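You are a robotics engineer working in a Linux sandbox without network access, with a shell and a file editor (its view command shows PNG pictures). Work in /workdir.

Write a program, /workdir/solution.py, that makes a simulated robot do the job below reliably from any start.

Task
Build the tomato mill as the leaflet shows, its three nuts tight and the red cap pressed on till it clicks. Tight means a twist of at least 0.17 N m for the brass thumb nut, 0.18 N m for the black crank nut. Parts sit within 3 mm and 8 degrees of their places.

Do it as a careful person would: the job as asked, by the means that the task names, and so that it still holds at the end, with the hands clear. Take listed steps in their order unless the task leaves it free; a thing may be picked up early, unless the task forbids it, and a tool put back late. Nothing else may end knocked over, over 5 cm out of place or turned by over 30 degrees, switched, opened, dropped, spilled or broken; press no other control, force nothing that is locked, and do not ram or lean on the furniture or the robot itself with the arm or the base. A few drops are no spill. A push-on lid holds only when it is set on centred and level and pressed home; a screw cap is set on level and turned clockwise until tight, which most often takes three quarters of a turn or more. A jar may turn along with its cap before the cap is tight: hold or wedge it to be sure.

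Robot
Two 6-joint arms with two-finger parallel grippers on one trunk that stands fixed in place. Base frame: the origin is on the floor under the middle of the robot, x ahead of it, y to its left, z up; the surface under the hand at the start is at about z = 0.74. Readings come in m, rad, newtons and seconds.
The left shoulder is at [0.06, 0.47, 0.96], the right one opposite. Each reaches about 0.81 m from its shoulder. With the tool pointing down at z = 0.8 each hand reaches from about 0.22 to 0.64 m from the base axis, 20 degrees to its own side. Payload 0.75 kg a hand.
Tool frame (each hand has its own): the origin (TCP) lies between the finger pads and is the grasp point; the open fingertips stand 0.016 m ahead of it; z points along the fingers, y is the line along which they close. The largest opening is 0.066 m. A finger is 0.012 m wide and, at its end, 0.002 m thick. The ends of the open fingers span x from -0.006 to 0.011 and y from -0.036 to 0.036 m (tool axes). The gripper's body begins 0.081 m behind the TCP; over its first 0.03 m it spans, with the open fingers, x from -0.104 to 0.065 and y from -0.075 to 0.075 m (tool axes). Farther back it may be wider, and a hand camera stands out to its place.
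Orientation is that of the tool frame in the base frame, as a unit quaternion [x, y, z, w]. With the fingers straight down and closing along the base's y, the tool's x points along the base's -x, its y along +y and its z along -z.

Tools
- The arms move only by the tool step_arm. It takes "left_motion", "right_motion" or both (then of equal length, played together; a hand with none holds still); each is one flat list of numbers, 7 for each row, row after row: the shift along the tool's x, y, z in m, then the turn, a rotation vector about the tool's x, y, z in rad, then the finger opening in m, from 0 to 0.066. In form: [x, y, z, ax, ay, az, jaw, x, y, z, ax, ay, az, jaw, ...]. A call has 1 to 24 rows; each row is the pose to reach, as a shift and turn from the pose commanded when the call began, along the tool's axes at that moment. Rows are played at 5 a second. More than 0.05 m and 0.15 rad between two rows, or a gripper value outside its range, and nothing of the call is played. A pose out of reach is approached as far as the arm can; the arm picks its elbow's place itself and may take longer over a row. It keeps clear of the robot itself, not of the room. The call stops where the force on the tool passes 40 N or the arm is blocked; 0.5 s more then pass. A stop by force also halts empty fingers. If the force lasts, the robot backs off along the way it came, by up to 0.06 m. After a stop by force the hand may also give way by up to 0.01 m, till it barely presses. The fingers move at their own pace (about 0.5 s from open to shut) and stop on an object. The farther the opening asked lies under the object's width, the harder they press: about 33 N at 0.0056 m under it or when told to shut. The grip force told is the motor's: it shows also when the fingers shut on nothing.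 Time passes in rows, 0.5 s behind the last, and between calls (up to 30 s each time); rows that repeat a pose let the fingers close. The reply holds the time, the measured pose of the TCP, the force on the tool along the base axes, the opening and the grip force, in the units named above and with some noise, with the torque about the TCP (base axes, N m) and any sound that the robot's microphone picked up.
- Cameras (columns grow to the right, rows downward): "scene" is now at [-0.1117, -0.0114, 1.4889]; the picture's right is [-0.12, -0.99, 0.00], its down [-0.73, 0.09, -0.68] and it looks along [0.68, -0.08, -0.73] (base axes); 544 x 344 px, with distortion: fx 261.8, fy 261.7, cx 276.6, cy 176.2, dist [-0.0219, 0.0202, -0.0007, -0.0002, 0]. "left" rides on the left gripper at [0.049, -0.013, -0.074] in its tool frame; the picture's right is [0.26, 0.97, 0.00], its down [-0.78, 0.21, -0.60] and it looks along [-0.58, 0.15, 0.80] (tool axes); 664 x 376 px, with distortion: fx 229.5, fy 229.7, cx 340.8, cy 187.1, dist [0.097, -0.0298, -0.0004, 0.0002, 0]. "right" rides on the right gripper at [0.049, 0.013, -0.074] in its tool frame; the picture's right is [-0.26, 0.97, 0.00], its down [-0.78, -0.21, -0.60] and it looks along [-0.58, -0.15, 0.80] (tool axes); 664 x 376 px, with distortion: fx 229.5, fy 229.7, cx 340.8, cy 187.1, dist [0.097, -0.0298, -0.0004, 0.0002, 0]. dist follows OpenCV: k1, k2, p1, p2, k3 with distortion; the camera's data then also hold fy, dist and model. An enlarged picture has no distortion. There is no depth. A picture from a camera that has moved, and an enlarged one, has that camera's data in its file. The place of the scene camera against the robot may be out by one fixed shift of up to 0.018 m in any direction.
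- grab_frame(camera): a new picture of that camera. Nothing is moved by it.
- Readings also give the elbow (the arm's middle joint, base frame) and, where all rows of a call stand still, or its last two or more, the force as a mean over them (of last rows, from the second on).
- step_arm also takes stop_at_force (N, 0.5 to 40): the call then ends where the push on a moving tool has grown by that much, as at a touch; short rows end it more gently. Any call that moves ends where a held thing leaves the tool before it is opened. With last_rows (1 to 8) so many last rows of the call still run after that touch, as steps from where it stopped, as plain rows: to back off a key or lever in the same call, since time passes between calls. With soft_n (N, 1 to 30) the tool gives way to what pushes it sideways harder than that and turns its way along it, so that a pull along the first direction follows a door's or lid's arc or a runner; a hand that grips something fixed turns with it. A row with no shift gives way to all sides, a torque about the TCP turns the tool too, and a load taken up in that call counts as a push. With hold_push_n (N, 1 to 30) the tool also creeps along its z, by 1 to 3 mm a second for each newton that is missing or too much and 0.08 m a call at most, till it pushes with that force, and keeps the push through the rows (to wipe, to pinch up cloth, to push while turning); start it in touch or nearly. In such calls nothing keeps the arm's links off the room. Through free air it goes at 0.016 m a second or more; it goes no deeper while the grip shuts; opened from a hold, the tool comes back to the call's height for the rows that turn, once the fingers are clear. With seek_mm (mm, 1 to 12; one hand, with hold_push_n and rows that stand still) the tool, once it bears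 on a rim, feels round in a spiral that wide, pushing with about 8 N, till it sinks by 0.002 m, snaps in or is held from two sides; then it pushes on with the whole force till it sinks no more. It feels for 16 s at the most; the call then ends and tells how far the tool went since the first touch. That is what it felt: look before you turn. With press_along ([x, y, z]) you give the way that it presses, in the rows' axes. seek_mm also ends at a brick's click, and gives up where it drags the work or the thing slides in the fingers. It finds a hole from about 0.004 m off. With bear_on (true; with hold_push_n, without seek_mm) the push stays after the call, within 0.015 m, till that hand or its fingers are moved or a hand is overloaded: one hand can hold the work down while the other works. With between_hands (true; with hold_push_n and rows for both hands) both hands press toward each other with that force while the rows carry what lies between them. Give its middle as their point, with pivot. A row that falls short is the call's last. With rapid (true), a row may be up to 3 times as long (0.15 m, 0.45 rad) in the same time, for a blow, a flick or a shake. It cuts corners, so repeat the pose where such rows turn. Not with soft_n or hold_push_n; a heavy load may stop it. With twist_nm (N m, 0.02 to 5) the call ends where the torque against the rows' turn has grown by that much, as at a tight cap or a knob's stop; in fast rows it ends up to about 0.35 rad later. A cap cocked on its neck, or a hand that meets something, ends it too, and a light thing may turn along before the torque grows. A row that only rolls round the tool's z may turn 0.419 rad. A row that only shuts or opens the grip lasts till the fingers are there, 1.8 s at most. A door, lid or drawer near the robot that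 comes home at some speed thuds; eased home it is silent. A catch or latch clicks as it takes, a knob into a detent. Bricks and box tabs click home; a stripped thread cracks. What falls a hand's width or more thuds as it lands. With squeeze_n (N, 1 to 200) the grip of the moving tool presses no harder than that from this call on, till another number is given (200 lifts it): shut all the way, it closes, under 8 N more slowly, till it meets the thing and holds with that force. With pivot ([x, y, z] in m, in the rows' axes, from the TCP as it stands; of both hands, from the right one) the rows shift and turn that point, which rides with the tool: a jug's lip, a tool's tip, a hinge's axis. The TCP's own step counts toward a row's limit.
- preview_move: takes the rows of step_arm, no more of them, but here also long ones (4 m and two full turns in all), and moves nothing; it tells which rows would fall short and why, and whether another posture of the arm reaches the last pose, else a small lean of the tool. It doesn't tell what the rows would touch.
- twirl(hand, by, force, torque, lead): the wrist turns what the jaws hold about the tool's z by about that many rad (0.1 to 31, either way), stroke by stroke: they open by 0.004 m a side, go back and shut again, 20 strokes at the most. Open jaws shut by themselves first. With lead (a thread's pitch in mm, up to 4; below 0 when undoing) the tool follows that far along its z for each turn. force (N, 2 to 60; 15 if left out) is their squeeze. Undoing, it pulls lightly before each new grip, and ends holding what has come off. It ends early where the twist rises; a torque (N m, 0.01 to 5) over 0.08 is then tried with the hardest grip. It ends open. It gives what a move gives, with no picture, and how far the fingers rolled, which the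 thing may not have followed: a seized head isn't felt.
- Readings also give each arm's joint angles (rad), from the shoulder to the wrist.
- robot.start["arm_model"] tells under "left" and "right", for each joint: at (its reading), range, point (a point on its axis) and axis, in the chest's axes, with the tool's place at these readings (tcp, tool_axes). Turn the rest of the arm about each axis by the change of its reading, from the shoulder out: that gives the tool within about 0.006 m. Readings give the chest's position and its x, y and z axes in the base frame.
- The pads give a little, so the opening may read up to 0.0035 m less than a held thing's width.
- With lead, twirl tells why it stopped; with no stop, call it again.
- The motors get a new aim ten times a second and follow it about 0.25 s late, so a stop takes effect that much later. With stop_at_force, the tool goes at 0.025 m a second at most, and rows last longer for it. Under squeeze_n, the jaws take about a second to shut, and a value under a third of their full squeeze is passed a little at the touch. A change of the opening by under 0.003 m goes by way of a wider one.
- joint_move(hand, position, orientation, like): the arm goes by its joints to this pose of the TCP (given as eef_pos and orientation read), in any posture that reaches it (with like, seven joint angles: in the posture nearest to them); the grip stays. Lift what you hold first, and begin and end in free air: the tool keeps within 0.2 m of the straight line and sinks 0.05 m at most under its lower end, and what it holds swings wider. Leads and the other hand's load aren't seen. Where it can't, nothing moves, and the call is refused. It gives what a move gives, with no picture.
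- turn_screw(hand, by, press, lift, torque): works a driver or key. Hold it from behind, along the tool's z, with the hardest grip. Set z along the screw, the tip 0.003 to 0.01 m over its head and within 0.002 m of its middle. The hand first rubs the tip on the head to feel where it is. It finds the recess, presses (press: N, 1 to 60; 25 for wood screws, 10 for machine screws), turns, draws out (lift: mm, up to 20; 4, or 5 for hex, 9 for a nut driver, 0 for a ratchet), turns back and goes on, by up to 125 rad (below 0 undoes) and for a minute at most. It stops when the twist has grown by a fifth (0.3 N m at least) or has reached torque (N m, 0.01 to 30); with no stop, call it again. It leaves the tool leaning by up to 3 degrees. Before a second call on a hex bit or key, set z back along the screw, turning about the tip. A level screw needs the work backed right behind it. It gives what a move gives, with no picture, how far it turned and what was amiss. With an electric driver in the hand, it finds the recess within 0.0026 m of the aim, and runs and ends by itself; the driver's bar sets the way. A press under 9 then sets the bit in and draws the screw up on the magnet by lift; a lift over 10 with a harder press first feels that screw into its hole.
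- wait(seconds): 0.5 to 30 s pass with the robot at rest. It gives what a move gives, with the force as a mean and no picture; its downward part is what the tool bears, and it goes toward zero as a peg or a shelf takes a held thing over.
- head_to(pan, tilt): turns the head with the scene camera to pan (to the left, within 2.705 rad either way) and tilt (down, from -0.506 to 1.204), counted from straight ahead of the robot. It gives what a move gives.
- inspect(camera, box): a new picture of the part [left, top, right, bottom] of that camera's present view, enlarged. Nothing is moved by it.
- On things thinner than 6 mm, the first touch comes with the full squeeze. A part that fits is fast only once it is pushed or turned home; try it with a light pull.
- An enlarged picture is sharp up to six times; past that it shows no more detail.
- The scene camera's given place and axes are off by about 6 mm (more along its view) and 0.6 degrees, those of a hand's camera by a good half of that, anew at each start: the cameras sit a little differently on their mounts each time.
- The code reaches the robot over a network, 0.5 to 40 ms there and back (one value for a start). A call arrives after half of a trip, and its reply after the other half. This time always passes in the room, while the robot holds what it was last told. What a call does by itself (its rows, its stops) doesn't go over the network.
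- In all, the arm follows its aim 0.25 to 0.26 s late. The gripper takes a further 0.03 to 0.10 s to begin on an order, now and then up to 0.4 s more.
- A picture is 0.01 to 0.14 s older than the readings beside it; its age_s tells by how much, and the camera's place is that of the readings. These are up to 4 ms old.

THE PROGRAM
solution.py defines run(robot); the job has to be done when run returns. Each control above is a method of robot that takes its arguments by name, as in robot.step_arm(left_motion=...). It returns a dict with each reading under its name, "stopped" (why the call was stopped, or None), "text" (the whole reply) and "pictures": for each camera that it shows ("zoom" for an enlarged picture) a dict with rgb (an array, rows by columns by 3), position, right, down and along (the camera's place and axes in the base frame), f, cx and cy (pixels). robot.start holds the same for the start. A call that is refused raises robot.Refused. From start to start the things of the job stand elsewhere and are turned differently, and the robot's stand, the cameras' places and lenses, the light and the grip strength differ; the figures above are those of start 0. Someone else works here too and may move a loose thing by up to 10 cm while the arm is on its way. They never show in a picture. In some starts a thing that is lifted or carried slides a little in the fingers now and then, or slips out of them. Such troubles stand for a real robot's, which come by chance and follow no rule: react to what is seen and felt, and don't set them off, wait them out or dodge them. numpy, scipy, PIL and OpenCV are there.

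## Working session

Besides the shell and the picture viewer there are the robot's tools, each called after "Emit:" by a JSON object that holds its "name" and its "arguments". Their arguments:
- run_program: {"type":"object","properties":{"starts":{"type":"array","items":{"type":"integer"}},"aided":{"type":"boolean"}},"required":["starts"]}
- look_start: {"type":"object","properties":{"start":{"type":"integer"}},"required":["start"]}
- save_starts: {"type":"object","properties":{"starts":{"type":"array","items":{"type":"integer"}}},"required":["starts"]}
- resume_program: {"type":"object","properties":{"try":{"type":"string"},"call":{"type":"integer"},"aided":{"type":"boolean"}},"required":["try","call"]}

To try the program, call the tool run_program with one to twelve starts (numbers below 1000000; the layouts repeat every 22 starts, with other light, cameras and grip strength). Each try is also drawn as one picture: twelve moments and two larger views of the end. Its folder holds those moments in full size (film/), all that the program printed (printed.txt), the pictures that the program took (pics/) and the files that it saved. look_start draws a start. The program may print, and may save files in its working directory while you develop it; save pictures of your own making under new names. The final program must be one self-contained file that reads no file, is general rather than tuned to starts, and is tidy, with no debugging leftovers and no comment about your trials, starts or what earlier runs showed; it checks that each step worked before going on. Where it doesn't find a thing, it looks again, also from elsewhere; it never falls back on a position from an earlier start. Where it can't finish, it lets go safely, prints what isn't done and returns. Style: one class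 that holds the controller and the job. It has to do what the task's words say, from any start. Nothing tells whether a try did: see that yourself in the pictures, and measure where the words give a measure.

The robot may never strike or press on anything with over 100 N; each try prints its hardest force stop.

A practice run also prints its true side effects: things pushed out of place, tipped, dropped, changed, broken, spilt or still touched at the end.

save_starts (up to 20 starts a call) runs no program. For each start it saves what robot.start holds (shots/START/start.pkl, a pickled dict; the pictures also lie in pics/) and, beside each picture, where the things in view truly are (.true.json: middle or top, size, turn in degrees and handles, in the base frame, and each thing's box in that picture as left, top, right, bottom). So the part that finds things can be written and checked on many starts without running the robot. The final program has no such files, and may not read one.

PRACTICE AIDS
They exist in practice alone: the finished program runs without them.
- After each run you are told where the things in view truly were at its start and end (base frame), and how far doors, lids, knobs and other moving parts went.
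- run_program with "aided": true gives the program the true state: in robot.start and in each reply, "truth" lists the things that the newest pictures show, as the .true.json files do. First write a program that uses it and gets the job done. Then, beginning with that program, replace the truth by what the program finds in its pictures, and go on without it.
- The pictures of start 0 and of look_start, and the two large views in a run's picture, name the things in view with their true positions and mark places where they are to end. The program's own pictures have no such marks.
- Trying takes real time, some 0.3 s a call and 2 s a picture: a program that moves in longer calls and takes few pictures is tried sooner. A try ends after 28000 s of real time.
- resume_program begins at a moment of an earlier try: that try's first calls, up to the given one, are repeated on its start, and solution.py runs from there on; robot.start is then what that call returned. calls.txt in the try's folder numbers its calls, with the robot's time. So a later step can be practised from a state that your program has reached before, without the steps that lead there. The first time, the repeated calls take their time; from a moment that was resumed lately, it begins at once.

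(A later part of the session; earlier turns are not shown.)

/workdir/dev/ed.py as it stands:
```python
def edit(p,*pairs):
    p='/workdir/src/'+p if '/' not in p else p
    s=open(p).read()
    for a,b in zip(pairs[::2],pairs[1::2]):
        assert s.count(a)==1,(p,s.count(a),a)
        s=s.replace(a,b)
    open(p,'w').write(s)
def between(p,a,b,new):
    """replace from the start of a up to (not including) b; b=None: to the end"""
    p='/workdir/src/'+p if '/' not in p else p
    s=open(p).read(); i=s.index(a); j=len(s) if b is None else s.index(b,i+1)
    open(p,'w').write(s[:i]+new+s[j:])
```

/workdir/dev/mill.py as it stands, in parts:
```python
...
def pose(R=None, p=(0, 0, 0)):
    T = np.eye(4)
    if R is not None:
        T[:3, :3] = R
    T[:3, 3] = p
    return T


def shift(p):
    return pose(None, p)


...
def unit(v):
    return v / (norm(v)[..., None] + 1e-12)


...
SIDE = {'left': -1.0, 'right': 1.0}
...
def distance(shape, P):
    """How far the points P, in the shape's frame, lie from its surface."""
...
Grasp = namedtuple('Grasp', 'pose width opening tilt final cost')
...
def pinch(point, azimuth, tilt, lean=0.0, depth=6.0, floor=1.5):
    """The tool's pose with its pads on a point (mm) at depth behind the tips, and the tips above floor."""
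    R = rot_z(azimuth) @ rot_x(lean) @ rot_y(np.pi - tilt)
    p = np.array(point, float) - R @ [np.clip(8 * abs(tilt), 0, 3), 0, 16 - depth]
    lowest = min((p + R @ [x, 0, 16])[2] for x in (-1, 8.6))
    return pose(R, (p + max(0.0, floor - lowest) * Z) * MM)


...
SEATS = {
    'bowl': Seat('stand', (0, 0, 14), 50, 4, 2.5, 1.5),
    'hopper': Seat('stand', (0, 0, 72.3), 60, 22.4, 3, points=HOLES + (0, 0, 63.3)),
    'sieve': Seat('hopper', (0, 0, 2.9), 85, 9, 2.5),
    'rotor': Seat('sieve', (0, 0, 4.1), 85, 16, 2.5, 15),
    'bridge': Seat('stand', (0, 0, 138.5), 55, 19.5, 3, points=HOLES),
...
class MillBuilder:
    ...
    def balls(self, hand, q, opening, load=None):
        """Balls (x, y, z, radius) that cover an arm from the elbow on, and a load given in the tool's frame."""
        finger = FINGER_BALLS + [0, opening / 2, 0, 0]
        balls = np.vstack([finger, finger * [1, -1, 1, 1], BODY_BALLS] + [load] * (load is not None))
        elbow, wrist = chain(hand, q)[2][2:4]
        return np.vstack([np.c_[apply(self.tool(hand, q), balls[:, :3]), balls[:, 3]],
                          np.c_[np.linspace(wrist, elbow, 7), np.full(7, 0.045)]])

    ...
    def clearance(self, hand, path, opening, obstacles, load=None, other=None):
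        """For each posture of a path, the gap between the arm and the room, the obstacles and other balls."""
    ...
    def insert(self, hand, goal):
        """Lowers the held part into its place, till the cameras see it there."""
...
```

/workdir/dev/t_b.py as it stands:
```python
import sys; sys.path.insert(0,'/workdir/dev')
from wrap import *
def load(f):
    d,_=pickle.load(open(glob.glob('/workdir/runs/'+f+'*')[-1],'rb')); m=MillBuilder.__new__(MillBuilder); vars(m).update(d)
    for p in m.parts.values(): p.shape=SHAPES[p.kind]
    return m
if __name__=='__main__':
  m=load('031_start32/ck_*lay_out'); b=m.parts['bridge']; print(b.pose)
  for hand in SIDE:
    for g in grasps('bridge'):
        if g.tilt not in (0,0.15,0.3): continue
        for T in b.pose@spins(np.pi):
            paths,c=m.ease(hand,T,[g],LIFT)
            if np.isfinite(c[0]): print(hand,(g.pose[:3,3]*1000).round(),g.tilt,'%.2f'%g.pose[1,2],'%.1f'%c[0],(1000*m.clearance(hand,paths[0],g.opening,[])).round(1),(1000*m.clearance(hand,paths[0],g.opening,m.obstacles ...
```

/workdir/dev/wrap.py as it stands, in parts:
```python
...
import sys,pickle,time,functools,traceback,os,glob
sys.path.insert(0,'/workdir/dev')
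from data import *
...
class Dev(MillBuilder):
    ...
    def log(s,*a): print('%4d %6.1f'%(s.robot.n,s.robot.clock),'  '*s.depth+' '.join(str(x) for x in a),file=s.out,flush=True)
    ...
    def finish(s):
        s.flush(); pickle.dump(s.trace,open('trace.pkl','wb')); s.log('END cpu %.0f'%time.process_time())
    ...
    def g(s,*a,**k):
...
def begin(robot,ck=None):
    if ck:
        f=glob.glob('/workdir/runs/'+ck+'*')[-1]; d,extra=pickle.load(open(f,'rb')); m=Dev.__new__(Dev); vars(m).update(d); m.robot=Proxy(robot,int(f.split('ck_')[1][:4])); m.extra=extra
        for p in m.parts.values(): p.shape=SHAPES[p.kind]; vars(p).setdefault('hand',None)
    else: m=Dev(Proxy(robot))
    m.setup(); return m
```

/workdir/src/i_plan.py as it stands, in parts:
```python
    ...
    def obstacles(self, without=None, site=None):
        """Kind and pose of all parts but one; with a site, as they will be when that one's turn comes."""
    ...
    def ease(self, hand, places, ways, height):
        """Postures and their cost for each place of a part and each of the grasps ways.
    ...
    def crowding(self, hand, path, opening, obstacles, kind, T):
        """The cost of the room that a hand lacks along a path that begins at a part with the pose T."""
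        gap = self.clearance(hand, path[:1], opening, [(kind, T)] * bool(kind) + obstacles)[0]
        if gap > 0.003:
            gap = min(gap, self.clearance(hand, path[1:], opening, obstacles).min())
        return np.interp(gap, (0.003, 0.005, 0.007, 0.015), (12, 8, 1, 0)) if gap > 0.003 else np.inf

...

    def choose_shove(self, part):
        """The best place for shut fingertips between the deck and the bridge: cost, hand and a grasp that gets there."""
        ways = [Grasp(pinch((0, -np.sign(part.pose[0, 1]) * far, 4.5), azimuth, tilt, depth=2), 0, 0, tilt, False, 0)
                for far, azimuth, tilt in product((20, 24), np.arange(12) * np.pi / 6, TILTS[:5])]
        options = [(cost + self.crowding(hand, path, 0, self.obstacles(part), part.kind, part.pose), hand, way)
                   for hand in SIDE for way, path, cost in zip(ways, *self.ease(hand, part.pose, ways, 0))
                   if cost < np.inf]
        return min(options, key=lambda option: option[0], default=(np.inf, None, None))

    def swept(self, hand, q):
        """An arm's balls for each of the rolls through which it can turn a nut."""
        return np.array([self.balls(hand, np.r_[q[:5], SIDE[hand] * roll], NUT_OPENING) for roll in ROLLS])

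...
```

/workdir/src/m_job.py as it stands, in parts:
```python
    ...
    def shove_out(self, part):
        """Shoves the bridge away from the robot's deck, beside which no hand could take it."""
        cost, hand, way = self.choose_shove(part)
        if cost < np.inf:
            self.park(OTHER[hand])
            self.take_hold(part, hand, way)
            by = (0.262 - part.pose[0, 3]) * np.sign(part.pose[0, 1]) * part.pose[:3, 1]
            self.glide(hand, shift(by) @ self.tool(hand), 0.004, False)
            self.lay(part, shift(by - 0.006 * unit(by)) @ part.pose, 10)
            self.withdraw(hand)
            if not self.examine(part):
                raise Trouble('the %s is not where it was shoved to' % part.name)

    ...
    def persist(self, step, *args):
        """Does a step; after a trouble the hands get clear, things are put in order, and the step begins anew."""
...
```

```bash
cd /workdir && cat > /tmp/e1.py <<'EOF'
import sys; sys.path.insert(0,'/workdir/dev')
from ed import *
between('i_plan.py','    def choose_shove(','    def swept(','''    def choose_shove(self, part, by):
        """Where shut fingertips best shove the bridge from by a shift: the cost, the hand and a grasp that gets there."""
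        behind = -24 * np.sign(by @ part.pose[:3, 1])
        ways = [Grasp(pinch((along, behind, 5), azimuth, tilt, depth=2), 0, 0, tilt, False, abs(along) / 10)
                for along, azimuth, tilt in product((0, -40, 40), np.arange(24) * np.pi / 12, np.arange(1, 7) * 0.1)]
        options = [(np.inf, None, None)]
        for hand in SIDE:
            paths, costs = self.ease(hand, np.array([part.pose, shift(by) @ part.pose]), ways, 0)
            options += [(ways[i].cost + cost + self.crowding(hand, np.vstack(paths[:, i, :2]), 0, self.obstacles(part),
                                                             part.kind, part.pose), hand, ways[i])
                        for i, cost in enumerate(costs.max(axis=0)) if cost < np.inf]
        return min(options, key=lambda option: option[0])

''')
edit('m_job.py','''        cost, hand, way = self.choose_shove(part)
''','''        by = (0.26 - part.pose[0, 3]) * np.sign(part.pose[0, 1]) * part.pose[:3, 1]
        cost, hand, way = self.choose_shove(part, by)
''','''            by = (0.262 - part.pose[0, 3]) * np.sign(part.pose[0, 1]) * part.pose[:3, 1]
''','','shift(by - 0.006 * unit(by)) @ part.pose, 10','shift(0.7 * by) @ part.pose, 10')
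EOF
python /tmp/e1.py && ./build.sh; cd dev; python - <<'EOF'
from t_b import *
m=load('031_start32/ck_*lay_out'); b=m.parts['bridge']; t=time.time()
c,h,w=m.choose_shove(b,0.042*X); print(c,h,(b.pose@w.pose).round(3),time.time()-t)
EOF
cd ..; grep -n "def recognise" -A32 src/f_find.py
cat > dev/play3.py <<'EOF'
import sys; sys.path.insert(0,'/workdir/dev')
from wrap import *
def run(robot):
    m=begin(robot,'031_start32/ck_0068_survey')
    try:
        m.persist(m.lay_out)
        for name in list(SEATS)[:5]: m.persist(m.mount,m.parts[name])
    except Exception as e: m.log(traceback.format_exc()); print(repr(e))
    m.finish()
EOF
cp dev/play3.py solution.py
```

```text
15.688845370959172 left [[ 0.78  0.54 -0.33  0.2 ]
 [ 0.49 -0.84 -0.21  0.07]
 [-0.39 -0.   -0.92  0.76]
 [ 0.    0.    0.    1.  ]] 0.5583877563476562
83:def recognise(picture, name, point):
84-    """The find of a part in a close picture, whichever way it lies; None if it is not there."""
85-    poses = [T for T in (sweep(picture, name, point, rest) for rest in rests(name)) if T is not None]
86-    poses += [nudged(T, np.r_[0, 0, 0, 0, 0, np.pi], middle_of(name, T)) for T in poses if abs(T[2, 2]) < 0.1]
87-    finds = [find for find in (refine(picture, name, T) for T in poses)
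88-             if find.score > LEAST_SCORE and find.fit.share > LEAST_SHARE]
89-    return max(finds, key=lambda find: find.fit.count * (find.fit.share + find.score - 0.8), default=None)
90-
91-
92-def spot(pictures, name, ways):
93-    """The best find of a kind of part in colour-sorted pictures, lying in one of the given ways."""
94-    tried, best = [], Find(None, 0.0, None, None)
95-    for _, picture, point in patches(pictures, KINDS[name]):
96-        if len(tried) == 10 or best.score > 0.5:
97-            break
98-        if all(norm(point - other) > 0.4 * KINDS[name].radius + 0.004 for other in tried):
99-            tried.append(point)
100-            finds = [refine(picture, name, sweep(picture, name, point, rest)) for rest in ways]
101-            best = max([best] + finds, key=lambda find: find.score)
102-    return best
103-
104-
105-def leaflet_block(picture):
106-    """The standing leaflet as an obstacle: a slab behind the lower edge of the white patch at the back."""
107-    P = ground(picture)
108-    white = picture.colours['white'] & (P[..., 0] > 0.62) & (P[..., 0] < 1.1) & (np.abs(P[..., 1]) < 0.75)
109-    white = cv2.morphologyEx(white.astype(np.uint8), cv2.MORPH_CLOSE, np.ones((5, 5), np.uint8))
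110-    count, labels, stats, _ = cv2.connectedComponentsWithStats(cv2.morphologyEx(white, cv2.MORPH_OPEN, np.ones((7, 7))))
111-    ends = np.array([[0.71, -0.7], [0.71, 0.7]])
112-    if count > 1:
113-        sheet = labels == 1 + stats[1:, cv2.CC_STAT_AREA].argmax()
114-        hull = cv2.convexHull(P[sheet][:, :2].astype(np.float32))[:, 0]
115-        hull = cv2.approxPolyDP(hull, 0.012, True)[:, 0]
```

Emit:
{"name": "resume_program", "arguments": {"try": "031_start32", "call": 68}}

```text
start 32: the program ran to its end; ended at 1142 s after 679 calls; force stops 0; side effects: none; picture: runs/034_start32/film.png
truly, at the start (base frame, m): tomato mill stand middle [0.433, -0.099, 0.819], turned -11.0 degrees; sauce bowl middle [0.296, 0.184, 0.766], turned 179.0 degrees; mill hopper middle [0.293, -0.389, 0.773], turned 59.0 degrees; sieve disc middle [0.417, 0.382, 0.75], turned -50.0 degrees; mill rotor middle [0.636, 0.268, 0.786], turned 14.0 degrees; mill bridge middle [0.272, -0.018, 0.745], turned -87.0 degrees; mill crank middle [0.552, -0.313, 0.767], turned -117.0 degrees; wooden grip middle [0.239, -0.181, 0.758], turned -33.0 degrees; brass thumb nut middle [0.566, 0.038, 0.746], turned -118.0 degrees; brass thumb nut middle [0.58, -0.474, 0.746], turned 146.0 degrees; black crank nut middle [0.566, -0.219, 0.747], turned 49.0 degrees; red grip cap middle [0.5, -0.302, 0.747], turned -9.0 degrees; tomato mill leaflet middle [0.751, -0.065, 0.873], turned -88.0 degrees
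truly, at the end (base frame, m): tomato mill stand middle [0.375, -0.05, 0.819], turned -44.0 degrees; sauce bowl middle [0.375, -0.05, 0.78], turned -154.0 degrees; mill hopper middle [0.374, -0.049, 0.845], turned -44.0 degrees; sieve disc middle [0.374, -0.048, 0.825], turned -31.0 degrees; mill rotor middle [0.374, -0.048, 0.865], turned -46.0 degrees; mill bridge middle [0.222, 0.031, 0.745], turned -91.0 degrees; mill crank middle [0.552, -0.313, 0.767], turned -117.0 degrees; wooden grip middle [0.239, -0.181, 0.758], turned -33.0 degrees; brass thumb nut middle [0.5, 0.124, 0.746], turned -169.0 degrees; brass thumb nut middle [0.58, -0.474, 0.746], turned 146.0 degrees; black crank nut middle [0.566, -0.219, 0.747], turned 49.0 degrees; red grip cap middle [0.5, -0.302, 0.747], turned -9.0 degrees
Trouble: the bridge is not where it was
Trouble: there is no way to bring the bridge to the mill
Trouble: there is no way to bring the bridge to the mill
Trouble: there is no way to bring the bridge to the mill
Trouble: there is no way to bring the bridge to the mill
Trouble: there is no way to bring the bridge to the mill
Trouble('there is no way to bring the bridge to the mill')
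```

```bash
cd /workdir && grep -v " see \|settle\|sync" runs/034_start32/log.txt | cut -c1-220 | head -170
```

```text
  68    0.0 lay_out
  68    0.0   move_aside bridge [355.7 -48.9 739.8]
  68    0.0     pick bridge left G(tilt 0.30)
  75  124.1       TROUBLE Astray the bridge is not where it was
  75  124.1 back_off left
  79  129.3 back_off right
  79  129.3 regain bridge
  87  141.3   examine bridge
  91  146.8     EXAMINED bridge ['0.94/317 a0.76'] [ 0. -0.  1.]
  91  146.8   -> True
  91  146.8 shove_out bridge
 104  161.5   SYNC refused
 111  172.9   examine bridge
 115  179.5     EXAMINED bridge ['1.00/336 a0.79'] [0. 0. 1.]
 115  179.5   -> True
 115  179.5 lay_out
 115  179.5   move_aside bridge [375.7 -39.  739.8]
 115  179.5   -> False
 115  179.5   move_aside first brass nut [375.7 -39.  739.8]
 115  179.5     pick first brass nut left G(tilt 0.60)
 139  229.0     put_down left [503. 125. 740.] 0.0429
 147  242.7   -> True
 147  242.7   move_aside bridge [375.7 -39.  739.8]
 147  242.7   -> False
 147  242.7   move_aside bridge [375.7 -39.  739.8]
 147  242.7   -> False
 147  242.7   drag_stand [375.7 -39.  739.8]
 178  309.9     HAUL right [-30.  95.  -0.] 0,1,0|39|15,2 -0,4,0|47|13,2 -0,9,0|56|8,-2 -1,14,0|63|10,0 -1,20,1|68|11,-2 -3,29,1|69|8,-4 -4,34,1|74|14,0 -6,42,1|78|14,1 -9,52,1|75|10,-4 -11,60,1|77|13,-0 -13,67,2|80|13,0
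 181  314.0   drag_stand [375.7 -39.  739.8]
 200  334.4     HAUL right [-36. -22.  -0.] -3,-4,-0|6|14,-10 -7,-10,-0|12|14,-12 -11,-15,0|25|13,-8 -16,-19,1|33|14,-8 -20,-23,0|44|15,-10 -23,-25,1|60|16,-10 -27,-27,1|82|15,-10 -27,-26,1|-1|2,-0
 203  338.1   move_aside bridge [378.3 -50.2 740. ]
 203  338.1   -> False
 203  338.1   move_aside bridge [378.3 -50.2 740. ]
 203  338.1   -> False
 203  338.1   move_aside bridge [378.3 -50.2 740. ]
 203  338.1   -> False
 203  338.1 shove_out bridge
 218  388.9   SYNC refused
 225  400.5   examine bridge
 229  405.8     EXAMINED bridge ['1.00/336 a0.79'] [0. 0. 1.]
 229  405.8   -> True
 229  405.8 mount bowl
 229  405.8   fetch bowl
 229  405.8     pick bowl left G(tilt 0.00)
 249  429.6   -> T(0.0 left G(tilt 0.00))
 249  429.6   approach left [-0.  0.  0.]
 261  445.3     seen off [-1.1  1.7 44.7] tilt 1.4 yaw -19.7 F [-2.1  2.5 -1.2] w 3.3
 261  445.3   -> .
 261  445.3   insert left .
 265  450.1     seen off [-1.4  1.6  6.8] tilt 0.1 yaw -19.7 F [-0.3 -1.3 -0.3] w 3.3
 281  470.2     sink off [ 0.1 -0.7  6.9] tilt 0.3 yaw -19.8 F [ 1.1 -2.1 -1.7] w 3.3 :: 0.4,-0.5,6.5|-1 -1.1,0.8,6.3|-0 -0.7,0.6,5.0|-0 0.2,-0.4,5.4|-1 v-0.2,-0.7,5.2|-1 0.4,-1.0,5.0|-1 v-0.3,1.4,3.8|-1 v0.1,1.0,4.0|-1 
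 284  470.2     seen off [ 0.  -0.9  0.4] tilt 0.4 yaw -19.9 F [-0.2  1.7  3.4] w 3.3
 291  477.6   SITS bowl off [-0.7 -0.3  0.1] tilt 0.2 yaw -19.9
 291  477.6 shove_out bridge
 306  498.2   SYNC refused
 313  509.9   examine bridge
 317  515.2     EXAMINED bridge ['1.00/332 a0.79'] [0. 0. 1.]
 317  515.2   -> True
 317  515.2 mount hopper
 317  515.2   fetch hopper
 317  515.2     pick hopper right G(tilt 0.00)
 332  535.6   -> T(0.2 right G(tilt 0.00))
 332  535.6   approach right [0. 0. 0.]
 344  548.9     seen off [-3.6 -0.7 53.4] tilt 1.1 yaw 6.5 F [ 0.5  0.1 -0.5] w 2.7
 344  548.9   -> .
 344  548.9   insert right .
 348  553.7     seen off [ 0.3 -1.2 25.9] tilt 0.3 yaw -0.1 F [-1.2 -1.  -0.3] w 2.7
 369  576.0     sink off [-0.5 -2.2 24.9] tilt 0.6 yaw -0.1 F [-1.4 -1.  -1.3] w 2.7 :: -0.4,0.3,25.9|-1 v-0.4,-0.5,24.8|-2 v-0.2,-0.3,24.4|-1 v-2.0,-0.5,21.0|-2 v-1.9,-1.1,20.2|-1 v-1.9,-1.2,19.7|-1 v-1.5,-0.0,18.7|0 v-
 372  576.0     seen off [ 0.5  1.1 -0. ] tilt 0.6 yaw 0.3 F [-1.3  0.2  4.2] w 2.7
 379  583.7   SITS hopper off [ 0.   0.6 -0. ] tilt 0.0 yaw 0.1
 379  583.7 shove_out bridge
 392  600.1   SYNC refused
 399  607.7   SYNC refused
 406  619.4   examine bridge
 410  624.6     EXAMINED bridge ['1.00/315 a0.79'] [-0. -0.  1.]
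 410  624.6   -> True
 410  624.6 mount sieve
 410  624.6   fetch sieve
 410  624.6     pick sieve left G(tilt 0.30)
 437  657.4   -> T(0.9 left G(tilt 0.30))
 437  657.4   approach left [-0.  0.  0.]
 448  671.5     seen off [-0.6 -3.4 77.5] tilt 2.0 yaw -30.4 F [-2.5  4.4 -2.3] w 15.0
 448  671.5   -> .
 448  671.5   insert left .
 451  676.8     seen off [-0.5  1.5  3.1] tilt 1.3 yaw -30.4 F [-0.4 -0.5  0.6] w 15.0
 471  698.0     sink off [-0.1  0.5  8.4] tilt 0.5 yaw -30.1 F [-1.8  3.1  0.3] w 15.0 :: v0.3,0.0,8.5|-0 v0.4,-0.1,7.0|0 v0.5,0.2,6.2|-1 v-0.0,0.6,3.1|0 v0.4,-0.5,3.3|0 v0.6,-0.7,1.9|1 v0.9,-0.8,0.4|3 v1.2,-1.3,0.4|2 v1
 473  698.0     seen off [ 0.9 -0.6  0.6] tilt 0.3 yaw -29.4 F [-4.   6.6  5.5] w 15.0
 480  704.4   SITS sieve off [ 0.4 -1.1 -0.2] tilt 0.2 yaw -29.6
 480  704.4 shove_out bridge
 495  725.5   SYNC refused
 502  736.9   examine bridge
 506  741.1     EXAMINED bridge ['1.00/258 a0.82'] [-0. -0.  1.]
 506  741.1   -> True
 506  741.1 mount rotor
 506  741.1   fetch rotor
 506  741.1     pick rotor left G(tilt 0.45)
 527  768.5   -> T(0.5 left G(tilt 0.45))
 527  768.5   approach left [ 0. -0.  0.]
 538  781.8     seen off [-1.8  0.5 73.6] tilt 1.1 yaw -2.0 F [-3.   6.4 -2. ] w 9.9
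 538  781.8   -> .
 538  781.8   insert left .
 541  787.3     seen off [-0.1 -2.6 12.5] tilt 1.2 yaw -1.1 F [ 1.3 -0.1 -0.2] w 9.9
 558  805.0     sink off [-0.8  1.1 15.1] tilt 0.5 yaw 0.2 F [-1.1  2.   0.3] w 9.9 :: v-0.3,0.7,14.2|-1 v-0.3,0.4,13.2|-0 v-0.1,0.0,12.2|-0 v0.4,-0.7,10.3|0 v0.3,-0.3,5.8|1 v1.2,-2.2,5.2|0 v0.9,-2.5,3.9|-0 v0.2,-0.4,-1.
 560  805.0     seen off [ 3.2 -5.2  0.1] tilt 3.4 yaw -0.6 F [-0.5  0.1  6.5] w 9.9
 560  805.0   centre_rotor left .
 565  810.4     seen off [ 1.9 -5.7  1.4] tilt 4.5 yaw -0.9 F [ 2.  -0.9 -3.9] w 9.9
 573  822.6     GROUP sieve [-0.9  0.6  0.   0.   0.   0. ]
 580  827.8   SITS rotor off [-0.1  0.4  0.3] tilt 0.3 yaw -2.1
 580  827.8 shove_out bridge
 595  851.2   SYNC refused
 602  862.6   examine bridge
 606  867.5     EXAMINED bridge ['1.00/325 a0.78'] [-0. -0.  1.]
 606  867.5   -> True
 606  867.5 mount bridge
 606  867.5   fetch bridge
 606  867.5     move_aside bridge [377.9 -49.8 740. ]
 606  867.5     -> False
 606  867.5     TROUBLE Trouble there is no way to bring the bridge to the mill
 606  867.5 back_off left
 609  898.8 back_off right
 610  898.8 shove_out bridge
 630  921.4   SYNC refused
 637  932.8   examine bridge
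 641  936.9     EXAMINED bridge ['1.00/277 a0.81'] [-0. -0.  1.]
 641  936.9   -> True
 641  936.9 mount bridge
 641  936.9   fetch bridge
 641  936.9     move_aside bridge [377.9 -49.8 740. ]
 641  936.9     -> False
 641  936.9     TROUBLE Trouble there is no way to bring the bridge to the mill
 641  936.9 back_off left
 644  969.2 back_off right
 645  969.2 shove_out bridge
 656  980.7   SYNC refused
 665  990.8   SYNC refused
 672 1002.2   examine bridge
 676 1006.4     EXAMINED bridge ['1.00/279 a0.82'] [ 0. -0.  1.]
 676 1006.4   -> True
 676 1006.4 mount bridge
 676 1006.4   fetch bridge
 676 1006.4     move_aside bridge [377.9 -49.8 740. ]
 676 1006.4     -> False
 676 1006.4     TROUBLE Trouble there is no way to bring the bridge to the mill
 676 1006.4 back_off left
 679 1037.4 back_off right
 680 1037.4 shove_out bridge
 691 1049.6   SYNC refused
 700 1059.3   SYNC refused
 707 1070.1   examine bridge
 711 1075.2     EXAMINED bridge ['0.98/337 a0.79'] [-0. -0.  1.]
 711 1075.2   -> True
 711 1075.2 mount bridge
 711 1075.2   fetch bridge
 711 1075.2     move_aside bridge [377.9 -49.9 739.9]
 711 1075.2     -> False
 711 1075.2     TROUBLE Trouble there is no way to bring the bridge to the mill
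 711 1075.2 back_off left
 715 1105.0 back_off right
 716 1105.0 shove_out bridge
 727 1117.2   SYNC refused
 736 1127.0   SYNC refused
 743 1138.2   examine bridge
 747 1142.4     EXAMINED bridge ['1.00/250 a0.81'] [-0. -0.  1.]
 747 1142.4   -> True
 747 1142.4 mount bridge
 747 1142.4   fetch bridge
 747 1142.4     move_aside bridge [377.9 -49.9 740. ]
 747 1142.4     -> False
 747 1142.4     TROUBLE Trouble there is no way to bring the bridge to the mill
 747 1142.4 Traceback (most recent call last):
```

```bash
cd /workdir && awk '$1>=91 && $1<=116' runs/034_start32/log.txt | cut -c1-260; awk '$1>=560 && $1<=580' runs/034_start32/log.txt | cut -c1-260; python - <<'EOF'
import pickle,numpy as np
np.set_printoptions(precision=4,suppress=True,linewidth=200)
tr=pickle.load(open('/workdir/runs/034_start32/trace.pkl','rb'))
for n,k,aim,r in tr:
    if 95<=n<=112: print(n,list(k)[:1],np.array(r['left_eef_pos']),np.array(r['left_contact_force']),r['left_opening'],((aim['left']-np.delete(r['left_joint angles'],2))*1000).round())
EOF
ls runs/034_start32/ov | sed -n 1,12p
```

```text
  91  146.8     EXAMINED bridge ['0.94/317 a0.76'] [ 0. -0.  1.]
  91  146.8     see l bridge 0.93/317 0 -0.1 0.9 0.1 -0.2 0
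  91  146.8   -> True
  91  146.8 shove_out bridge
  95  153.8   see l bridge*0 1.00/292 
  97  156.4   see l bridge 1.00/292 
  99  157.9   see l bridge 0.96/373 
  99  157.9   settle 1 [-0.3  0.8 -0.2  0.4  0.1 -0.4]
 104  161.5   SYNC refused
 108  166.9   settle 8 [1.  1.1 5.7 0.4 0.4 0.2]
 111  172.9   examine bridge
 114  179.5     sync [ 18.  17.  35.  70. -52. -61.]
 115  179.5     EXAMINED bridge ['1.00/336 a0.79'] [0. 0. 1.]
 115  179.5     see l bridge 1.00/336 
 115  179.5   -> True
 115  179.5 lay_out
 115  179.5   move_aside bridge [375.7 -39.  739.8]
 115  179.5   -> False
 115  179.5   move_aside first brass nut [375.7 -39.  739.8]
 115  179.5     pick first brass nut left G(tilt 0.60)
 560  805.0     see r stand 0.72/247 ; bowl 0.73/121 ; hopper 0.86/642 ; rotor*1 0.98/63 0.4 -1.2 0.4 -4.9 -3.1 -0.7
 560  805.0     seen off [ 3.2 -5.2  0.1] tilt 3.4 yaw -0.6 F [-0.5  0.1  6.5] w 9.9
 560  805.0   centre_rotor left .
 564  810.4     see l rotor*0 0.83/264 -1.6 1.9 1.2 4.5 2.3 0.5; hopper 0.81/297 ; sieve 0.94/65 
 565  810.4     see r stand 0.88/244 1.1 -1.9 0.9 0.2 0.1 -0.2; bowl 0.76/119 ; hopper 0.84/644 ; rotor*1 0.91/66 1 -1.9 0 -5.4 -3.3 -0.5
 565  810.4     seen off [ 1.9 -5.7  1.4] tilt 4.5 yaw -0.9 F [ 2.  -0.9 -3.9] w 9.9
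 573  822.6     settle 8 [-0.7 -0.3 -0.6 -0.1 -0.4 -0. ]
 573  822.6     GROUP sieve [-0.9  0.6  0.   0.   0.   0. ]
 580  827.8   see r stand 0.92/275 0.6 -1.6 0.5 -0.3 -0.2 0.1; bowl 0.76/115 ; hopper 0.80/726 -1.1 0.4 -0.2 -0 -0.1 -0.3; rotor 0.96/82 -0.8 0.4 0 -0 -0 0
 580  827.8   SITS rotor off [-0.1  0.4  0.3] tilt 0.3 yaw -2.1
 580  827.8 shove_out bridge
97 [] [0.1992 0.0285 0.7772] [0.  1.5 1.6] 0.0 [-13. -49. -67. -12.  94.   3.]
99 [] [0.1977 0.0282 0.7681] [-1.7  5.1  1.2] 0.0 [ -1. -27.  -4.   4.  13.  -0.]
100 [] [0.198  0.0268 0.7677] [ 1.  -0.3  1.2] 0.0 [  3. -12.  -6.   1.   5.   1.]
101 [] [0.1979 0.0269 0.7676] [1.3 0.7 0.6] 0.0 [  9.   4.  14.   9. -31.  -2.]
102 [] [0.1978 0.027  0.7674] [ 0.5 -0.1  1.5] 0.0 [ 11.   7.  16.  10. -32.  -1.]
103 [] [0.1972 0.028  0.7662] [-1.8  3.6  1.6] 0.0 [ 14.   7.  19.  13. -40.  -1.]
105 [] [0.1947 0.0291 0.7641] [-0.3  1.1  0.8] 0.0 [ 16.  10.  11.   3. -34.  -1.]
106 [] [0.195  0.0296 0.7638] [-1.4  2.4  2.2] 0.0 [  8.  14.  14.  17. -38.  -9.]
107 [] [0.1955 0.0294 0.7626] [-0.7  1.2  1.2] 0.0 [ 17.  14.   5.   9. -33.  -6.]
108 [] [0.1955 0.0294 0.7625] [-1.   0.8  0.8] 0.0 [ 20.  17.   5.   8. -35.  -5.]
109 [] [0.1955 0.0294 0.7624] [-0.8  1.   1.1] 0.0 [ 22.  20.   5.   7. -38.  -6.]
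110 [] [0.2367 0.0312 0.7659] [-2.7  5.6  1.3] 0.0 [  99.  -20.  101.   30. -110.   43.]
111 [] [0.2553 0.0251 0.8241] [-0.4 -0.7 -1.8] 0.0 [  41.   75.  110.   21. -202.  -20.]
112 [] [0.2558 0.025  0.8246] [-0.1 -0.7 -1.6] 0.066 [ 13. -15.  21.   4. -45.  -4.]
0072_left.jpg
0073_left.jpg
0075_left.jpg
0091_left.jpg
0095_left.jpg
0096_left.jpg
0098_left.jpg
0115_left.jpg
0119_left.jpg
0120_left.jpg
0122_left.jpg
0139_left.jpg
```

```bash
cd /workdir && ls runs/034_start32/ov | awk -F_ '$1>=556 && $1<=566'; python - <<'EOF'
import cv2,glob,numpy as np
fs=[f for f in sorted(glob.glob('/workdir/runs/034_start32/ov/*')) if 556<=int(f.split('/')[-1][:4])<=566]
ims=[cv2.resize(cv2.imread(f),(830,470)) for f in fs[:4]]
cv2.imwrite('/workdir/v/rot.png',np.vstack([np.hstack(ims[:2]),np.hstack(ims[2:4])]))
EOF
for s in 17 19 24 25 26 29 30 31 33 35 36; do awk '/mount rotor/{f=1} /mount bridge/{f=0} f' runs/031_start$s/log.txt | grep -A3 "sink off" | tail -3 | grep -o "rotor\*[^;]*\|seen.*tilt [0-9.]*" | tr '\n' '|'; echo; done
```

```text
0559_left.jpg
0560_right.jpg
0564_left.jpg
0565_right.jpg
rotor*0 0.77/232 -0.2 -1.5 0.4 -1.1 -0.7 -1.1|rotor*1 0.92/61 0.4 -1.8 0.3 -5.3 0.4 -0.5|seen off [ 0.3 -7.9 -0.2] tilt 6.1|
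rotor*0 0.74/289 |rotor*1 0.87/67 1.3 -0.6 -0.5 -3.8 -3.4 0.1|seen off [ 4.5 -4.2 -0.6] tilt 5.1|
rotor*0 0.83/252 -0.4 -1.4 -0.4 -1.5 -0.8 0.9|rotor*0 0.80/61 |seen off [ 0.3 -1.8 -0.8] tilt 0.4|
rotor*0 0.84/299 |rotor*0 0.91/64 |seen off [ 0.6 -0.6 -0.9] tilt 0.8|
rotor*0 0.88/275 |rotor*0 0.80/61 |seen off [ 1.  -1.3 -0.8] tilt 0.3|
rotor*1 0.86/275 -0.6 0.6 0.8 -0.4 -0.8 -1.2|seen off [ 0.5 -1.2  0. ] tilt 0.7|
rotor*0 0.81/307 |rotor*0 0.80/61 -1.2 1.7 -0.2 0.1 -0.1 -0|seen off [ 0.9 -0.3 -0.5] tilt 1.1|
rotor*0 0.64/250 |rotor*1 0.91/67 0.2 1.1 0.7 2.7 0.3 1.7|seen off [ 2.4  4.6 -0.2] tilt 2.0|
rotor*0 0.87/275 |rotor*0 0.70/61 -0.5 1.2 0.1 -0 -0.1 0|seen off [ 1.2 -1.5 -0.5] tilt 0.2|
rotor*1 0.83/260 -0.3 0.2 0.6 -0.8 -0.9 -0.5|rotor*1 0.88/64 0.4 -1 -0.6 -3.3 -1.5 -0.8|seen off [ 3.2 -4.9 -1. ] tilt 4.4|
rotor*0 0.84/279 |rotor*1 0.94/72 0.6 3.3 0.1 0.2 0.5 0.2|seen off [0.9 1.4 0. ] tilt 0.6|
```

View /workdir/v/rot.png

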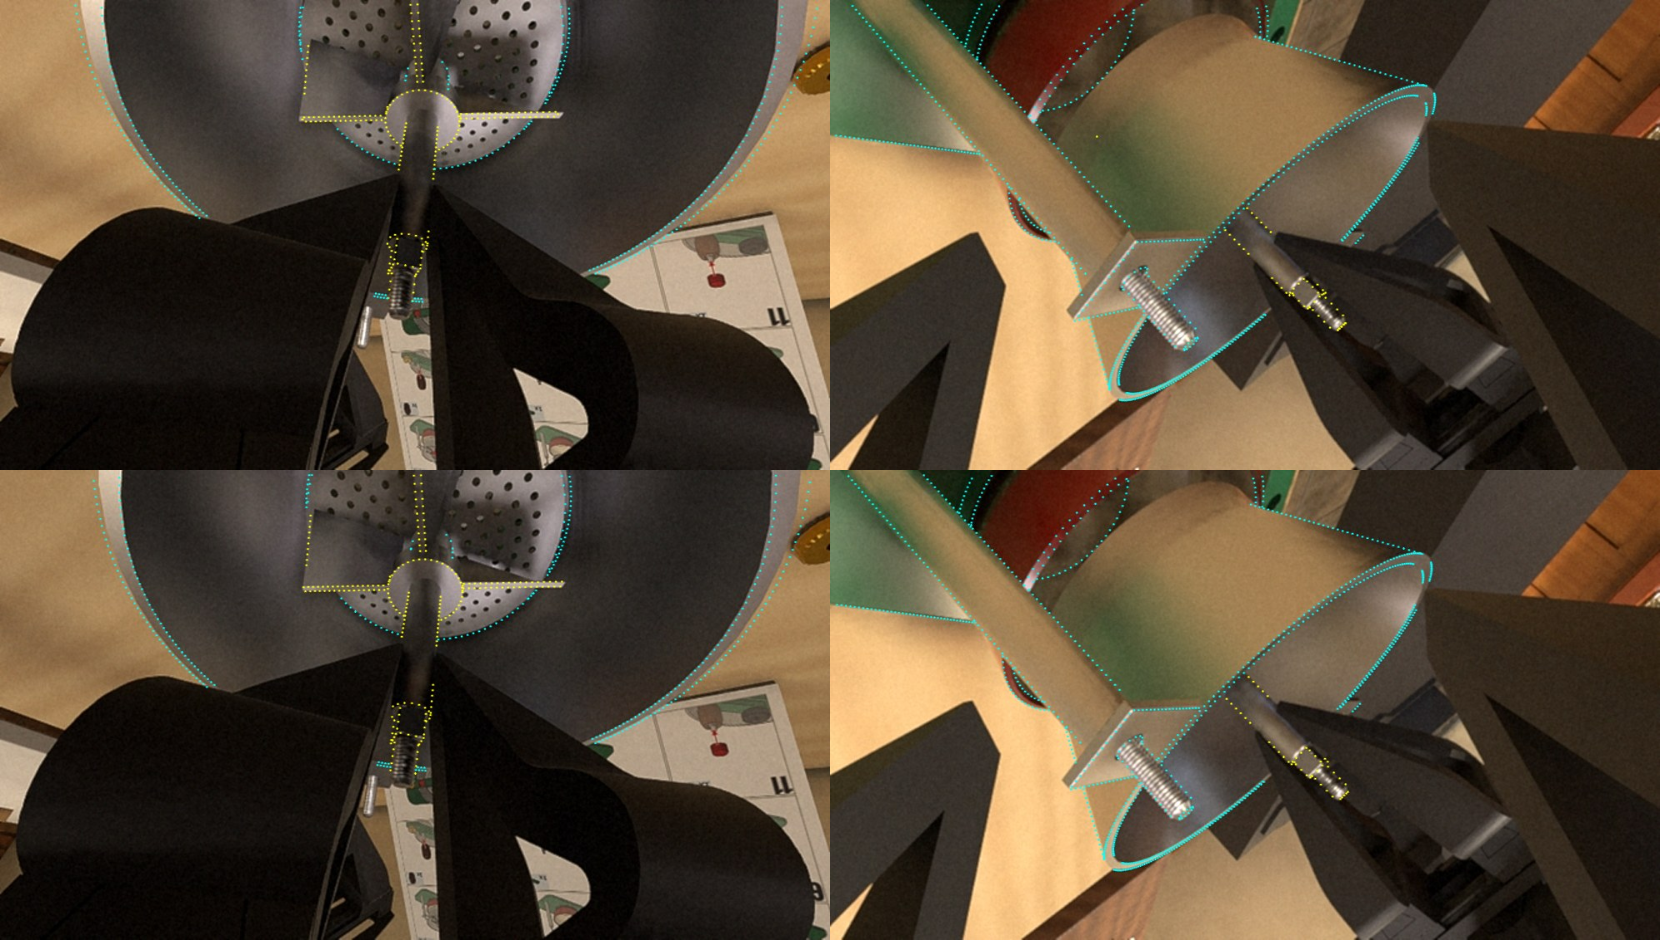

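```bash
cd /workdir && cat runs/031_start*/log.txt | grep -o "\(NO \)\?[a-z]*\*[0-9] [0-9.]*/[0-9]*" | awk '{n=$NF; split(n,a,"/"); if (a[2]>=58 && a[2]<88) {k=$(NF-1); sub(/\*.*/,"",k); c[k]++}} END{for(k in c) print k,c[k]}'; cd dev; python - <<'EOF'
from t_b import *
for ck in ('034_start32/ck_*lay_out','034_start32/ck_*mount_rotor'):
  m=load(ck); b=m.parts['bridge']; print(ck,b.pose[:3,[0,3]].ravel(), m.parts['stand'].pose[:2,[0,3]].ravel().round(3))
  out=[]
  for hand in SIDE:
   ways=[(u,az,t) for u,az,t in product((0,-25,25,-50,50),np.arange(24)*np.pi/12,np.arange(0,7)*0.1)]
   G=[Grasp(pinch((u,0,9.2),az,t,depth=0,floor=9.2),0,0,t,False,0) for u,az,t in ways]
   P=np.array([shift(k*X)@b.pose for k in (0,0.03)])
   paths,c=m.ease(hand,P,G,0)
   for i,w in enumerate(ways):
    if np.isfinite(c[:,i].max()):
        a=1000*m.clearance(hand,np.vstack(paths[:,i,:2]),0,m.obstacles(b))
        B=m.balls(hand,paths[0,i,0],0); B=B[2*len(FINGER_BALLS):]; dk=1000*(distance(DECK,B[:,:3])-B[:,3]).min()
        if a.min()>5: out.append((dk,hand,w[0],round(np.degrees(w[1])),round(w[2],1),'%.1f'%c[:,i].max(),a.round(1)))
  for o in sorted(out,key=lambda o:-o[0])[:40]: print(o)
tr=pickle.load(open('/workdir/runs/034_start32/trace.pkl','rb'))
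for n,k,aim,r in tr:
    if n in (97,99,100,101,103,105,108,110):
        q=np.delete(r['left_joint angles'],2); B=m.balls('left',q,0); g=1000*(distance(DECK,B[:,:3])-B[:,3]); print(n,g.argmin(),g.min().round(1),g[2*len(FINGER_BALLS):].min().round(1),g[2*len(FINGER_BALLS):].argmin())
EOF
```

```text
sieve 4
rotor 11
cap 60
hopper 2
bridge 11
black 2
brass 10
034_start32/ck_*lay_out [-0.04  0.22  1.    0.03  0.    0.74] [-0.73  0.38  0.69 -0.05]
(np.float64(21.90882864290396), 'left', 50, 120, np.float64(0.5), '0.2', array([11. , 30.7,  7. , 30.2]))
(np.float64(17.4174520236582), 'left', 50, 120, np.float64(0.3), '0.1', array([17.4, 28.8,  5.4, 18.7]))
(np.float64(16.403328612935386), 'left', 50, 75, np.float64(0.2), '0.2', array([15.1, 14.7,  5. ,  9.1]))
(np.float64(16.391893892684383), 'left', 50, 90, np.float64(0.2), '0.2', array([16.4, 29.8, 10.2, 10.9]))
(np.float64(16.370382917360946), 'left', 50, 120, np.float64(0.2), '0.1', array([14.7, 29.2,  6.3, 18.7]))
(np.float64(16.33968296855483), 'left', 50, 120, np.float64(0.4), '0.2', array([16.3, 29.4,  5.1, 24.2]))
(np.float64(14.174741368879772), 'right', 50, 75, np.float64(0.2), '1.3', array([14.2, 14.6,  5.2,  9.2]))
(np.float64(14.067544887548813), 'left', 50, 135, np.float64(0.5), '0.2', array([11.4, 34.6,  7.3, 29.3]))
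(np.float64(13.37835806781705), 'left', 50, 135, np.float64(0.4), '0.2', array([13.4, 39.2, 13.2, 34.6]))
(np.float64(13.17281883244139), 'left', 25, 105, np.float64(0.1), '0.1', array([13.2, 27.3,  6.5, 13.4]))
(np.float64(13.153566428816397), 'left', 50, 75, np.float64(0.1), '0.2', array([13.2, 26.8,  8.6, 12.9]))
(np.float64(13.142948094126549), 'left', 50, 90, np.float64(0.1), '0.1', array([13.1, 28.6, 15.1, 24.6]))
(np.float64(13.133241482409485), 'left', 50, 105, np.float64(0.1), '0.1', array([12.7, 27.3,  7.7, 15.5]))
(np.float64(11.991696642844621), 'left', 50, 135, np.float64(0.2), '0.1', array([10.1, 27.6,  6.9, 23.1]))
(np.float64(11.969636053557734), 'left', 50, 150, np.float64(0.2), '0.1', array([ 6.8, 26.2, 15. , 34.5]))
(np.float64(11.06855744710502), 'right', 25, 105, np.float64(0.1), '0.3', array([11.1, 25.3,  6.2, 11.7]))
(np.float64(10.959752099923191), 'right', 50, 90, np.float64(0.1), '3.9', array([11. , 29. , 12.9, 23.3]))
(np.float64(10.953823679034656), 'right', 50, 75, np.float64(0.1), '0.9', array([11. , 25.8,  8.7, 12.6]))
(np.float64(10.302002995516771), 'right', -50, 0, np.float64(0.2), '0.0', array([ 8.9, 21.6,  8.5, 29. ]))
(np.float64(9.949090920657364), 'right', -50, 30, np.float64(0.5), '0.2', array([ 9.9, 34.2,  8. , 39.7]))
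(np.float64(9.453841006516042), 'left', 50, 135, np.float64(0.3), '0.1', array([ 9.5, 31.6, 11. , 31.3]))
(np.float64(9.437492181015763), 'left', 25, 165, np.float64(0.3), '0.3', array([ 7.6, 23.2,  9.5, 40.1]))
(np.float64(9.429204645006864), 'left', 50, 150, np.float64(0.3), '0.2', array([ 9.4, 26.6, 17.4, 40.7]))
(np.float64(9.404298335826914), 'left', 50, 165, np.float64(0.3), '0.4', array([ 6.6, 22.1,  9.4, 40.1]))
(np.float64(9.073525462744438), 'right', -50, 30, np.float64(0.6), '0.3', array([ 9.1, 39.4,  6.8, 52.2]))
(np.float64(8.856144962238098), 'left', -50, 60, np.float64(0.0), '0.2', array([ 6.9, 23.5,  6.7, 18.3]))
(np.float64(8.67077424058684), 'left', 25, 105, np.float64(0.0), '0.1', array([ 6.4, 21.9,  8.7, 18. ]))
(np.float64(8.666342120708846), 'left', 50, 75, np.float64(0.0), '0.2', array([ 6.9, 21.7,  8.7, 21.7]))
(np.float64(8.64674632808162), 'left', 50, 90, np.float64(0.0), '0.1', array([ 8.6, 23.9,  8.7, 30.2]))
(np.float64(8.63041179991566), 'left', 50, 105, np.float64(0.0), '0.1', array([ 5.3, 20.8,  8.6, 26. ]))
(np.float64(7.791376079100868), 'right', -50, 0, np.float64(0.3), '0.1', array([ 7.8, 18.6,  7.8, 40.3]))
(np.float64(7.046828972470324), 'right', 25, 0, np.float64(0.0), '0.0', array([ 5.2, 21.1, 11.6, 18.8]))
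(np.float64(6.836282050907603), 'right', -50, 60, np.float64(0.0), '0.1', array([ 6.8, 23.7,  6.5, 16.8]))
(np.float64(6.6511693569671), 'right', 25, 105, np.float64(0.0), '0.2', array([ 6.7, 22.2,  6.7, 17.4]))
(np.float64(6.55089276320344), 'right', 50, 105, np.float64(0.0), '0.7', array([ 5.7, 21.2,  6.6, 24.8]))
(np.float64(6.527481372322972), 'right', 50, 90, np.float64(0.0), '0.6', array([ 6.5, 23.6,  6.5, 29.8]))
(np.float64(6.502301636354034), 'right', 50, 75, np.float64(0.0), '0.6', array([ 6.5, 22.1,  6.5, 21.1]))
(np.float64(5.834785459122874), 'left', 25, 150, np.float64(0.4), '0.2', array([ 5.8, 30.6,  9. , 37.3]))
(np.float64(5.807521018154752), 'left', 25, 165, np.float64(0.4), '0.6', array([ 5.8, 24.5,  8.4, 44. ]))
(np.float64(5.80224065681402), 'left', 50, 150, np.float64(0.4), '0.3', array([ 5.8, 29.5, 16.3, 35. ]))
034_start32/ck_*mount_rotor [ 0.01  0.22  1.    0.03 -0.    0.74] [-0.73  0.38  0.69 -0.05]
(np.float64(21.3152793495628), 'left', 50, 135, np.float64(0.6), '0.3', array([16.3, 31.9, 21.5, 52.6]))
(np.float64(13.607003558960953), 'left', 50, 135, np.float64(0.5), '0.2', array([13.6, 17.2, 10.6, 37.1]))
(np.float64(11.351841415037548), 'left', 50, 165, np.float64(0.2), '0.1', array([11.4, 27.1,  8.7, 26.1]))
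(np.float64(10.513464359437389), 'left', 50, 180, np.float64(0.2), '0.2', array([10.5, 22.5,  6.6, 33.4]))
(np.float64(10.169902854153214), 'left', 25, 150, np.float64(0.6), '0.3', array([10.2, 27.6, 13.3, 32.4]))
(np.float64(10.16980833761906), 'left', 50, 150, np.float64(0.6), '0.3', array([10.2, 40.2, 30.2, 55.5]))
(np.float64(9.571395496331867), 'left', 50, 0, np.float64(0.0), '1.1', array([ 9.6, 25.3,  6.6,  9.8]))
(np.float64(8.9862605955819), 'left', 50, 150, np.float64(0.5), '0.3', array([ 9. , 39. , 24.8, 51.4]))
(np.float64(8.86860272282393), 'left', 25, 150, np.float64(0.5), '0.2', array([ 8.9, 17.1,  7.5, 28.6]))
(np.float64(8.80625679156445), 'left', 25, 180, np.float64(0.3), '0.4', array([ 8.8, 19.3,  6.1, 24.8]))
(np.float64(8.775808881845274), 'left', 50, 165, np.float64(0.3), '0.3', array([ 8.8, 26.1, 14. , 32.5]))
(np.float64(8.77072402645486), 'left', 50, 180, np.float64(0.3), '0.6', array([ 8.8, 19.3,  8.8, 40.7]))
(np.float64(8.193350321832625), 'right', 50, 0, np.float64(0.0), '0.5', array([ 8.2, 24.7,  7.2,  9.5]))
(np.float64(8.18596936325202), 'left', 50, 90, np.float64(0.0), '0.1', array([ 8.2, 25.3,  5.2,  9.6]))
(np.float64(7.4807881190030106), 'right', 50, 90, np.float64(0.0), '0.7', array([ 7.5, 24.7,  5.9,  9.3]))
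(np.float64(5.17231411971221), 'left', 50, 150, np.float64(0.4), '0.2', array([ 5.2, 37.5, 14.8, 35.7]))
(np.float64(5.157914254209653), 'left', 25, 165, np.float64(0.4), '0.5', array([ 5.2, 27.7,  9.5, 28.4]))
(np.float64(5.141528672599996), 'left', 50, 165, np.float64(0.4), '0.6', array([ 5.1, 27.8, 15.7, 51.2]))
(np.float64(5.135532840562687), 'left', 25, 180, np.float64(0.4), '1.0', array([ 5.1, 18.8,  5.2, 40.6]))
(np.float64(5.107129455040452), 'left', 50, 180, np.float64(0.4), '1.1', array([ 5.1, 19. ,  5.1, 40.8]))
97 20 13.2 29.7 6
99 20 10.7 19.9 6
100 20 11.1 20.1 3
101 20 11.1 20.1 3
103 20 10.6 18.5 6
105 20 8.9 16.4 6
108 20 9.4 14.0 6
110 60 25.4 25.4 16
```

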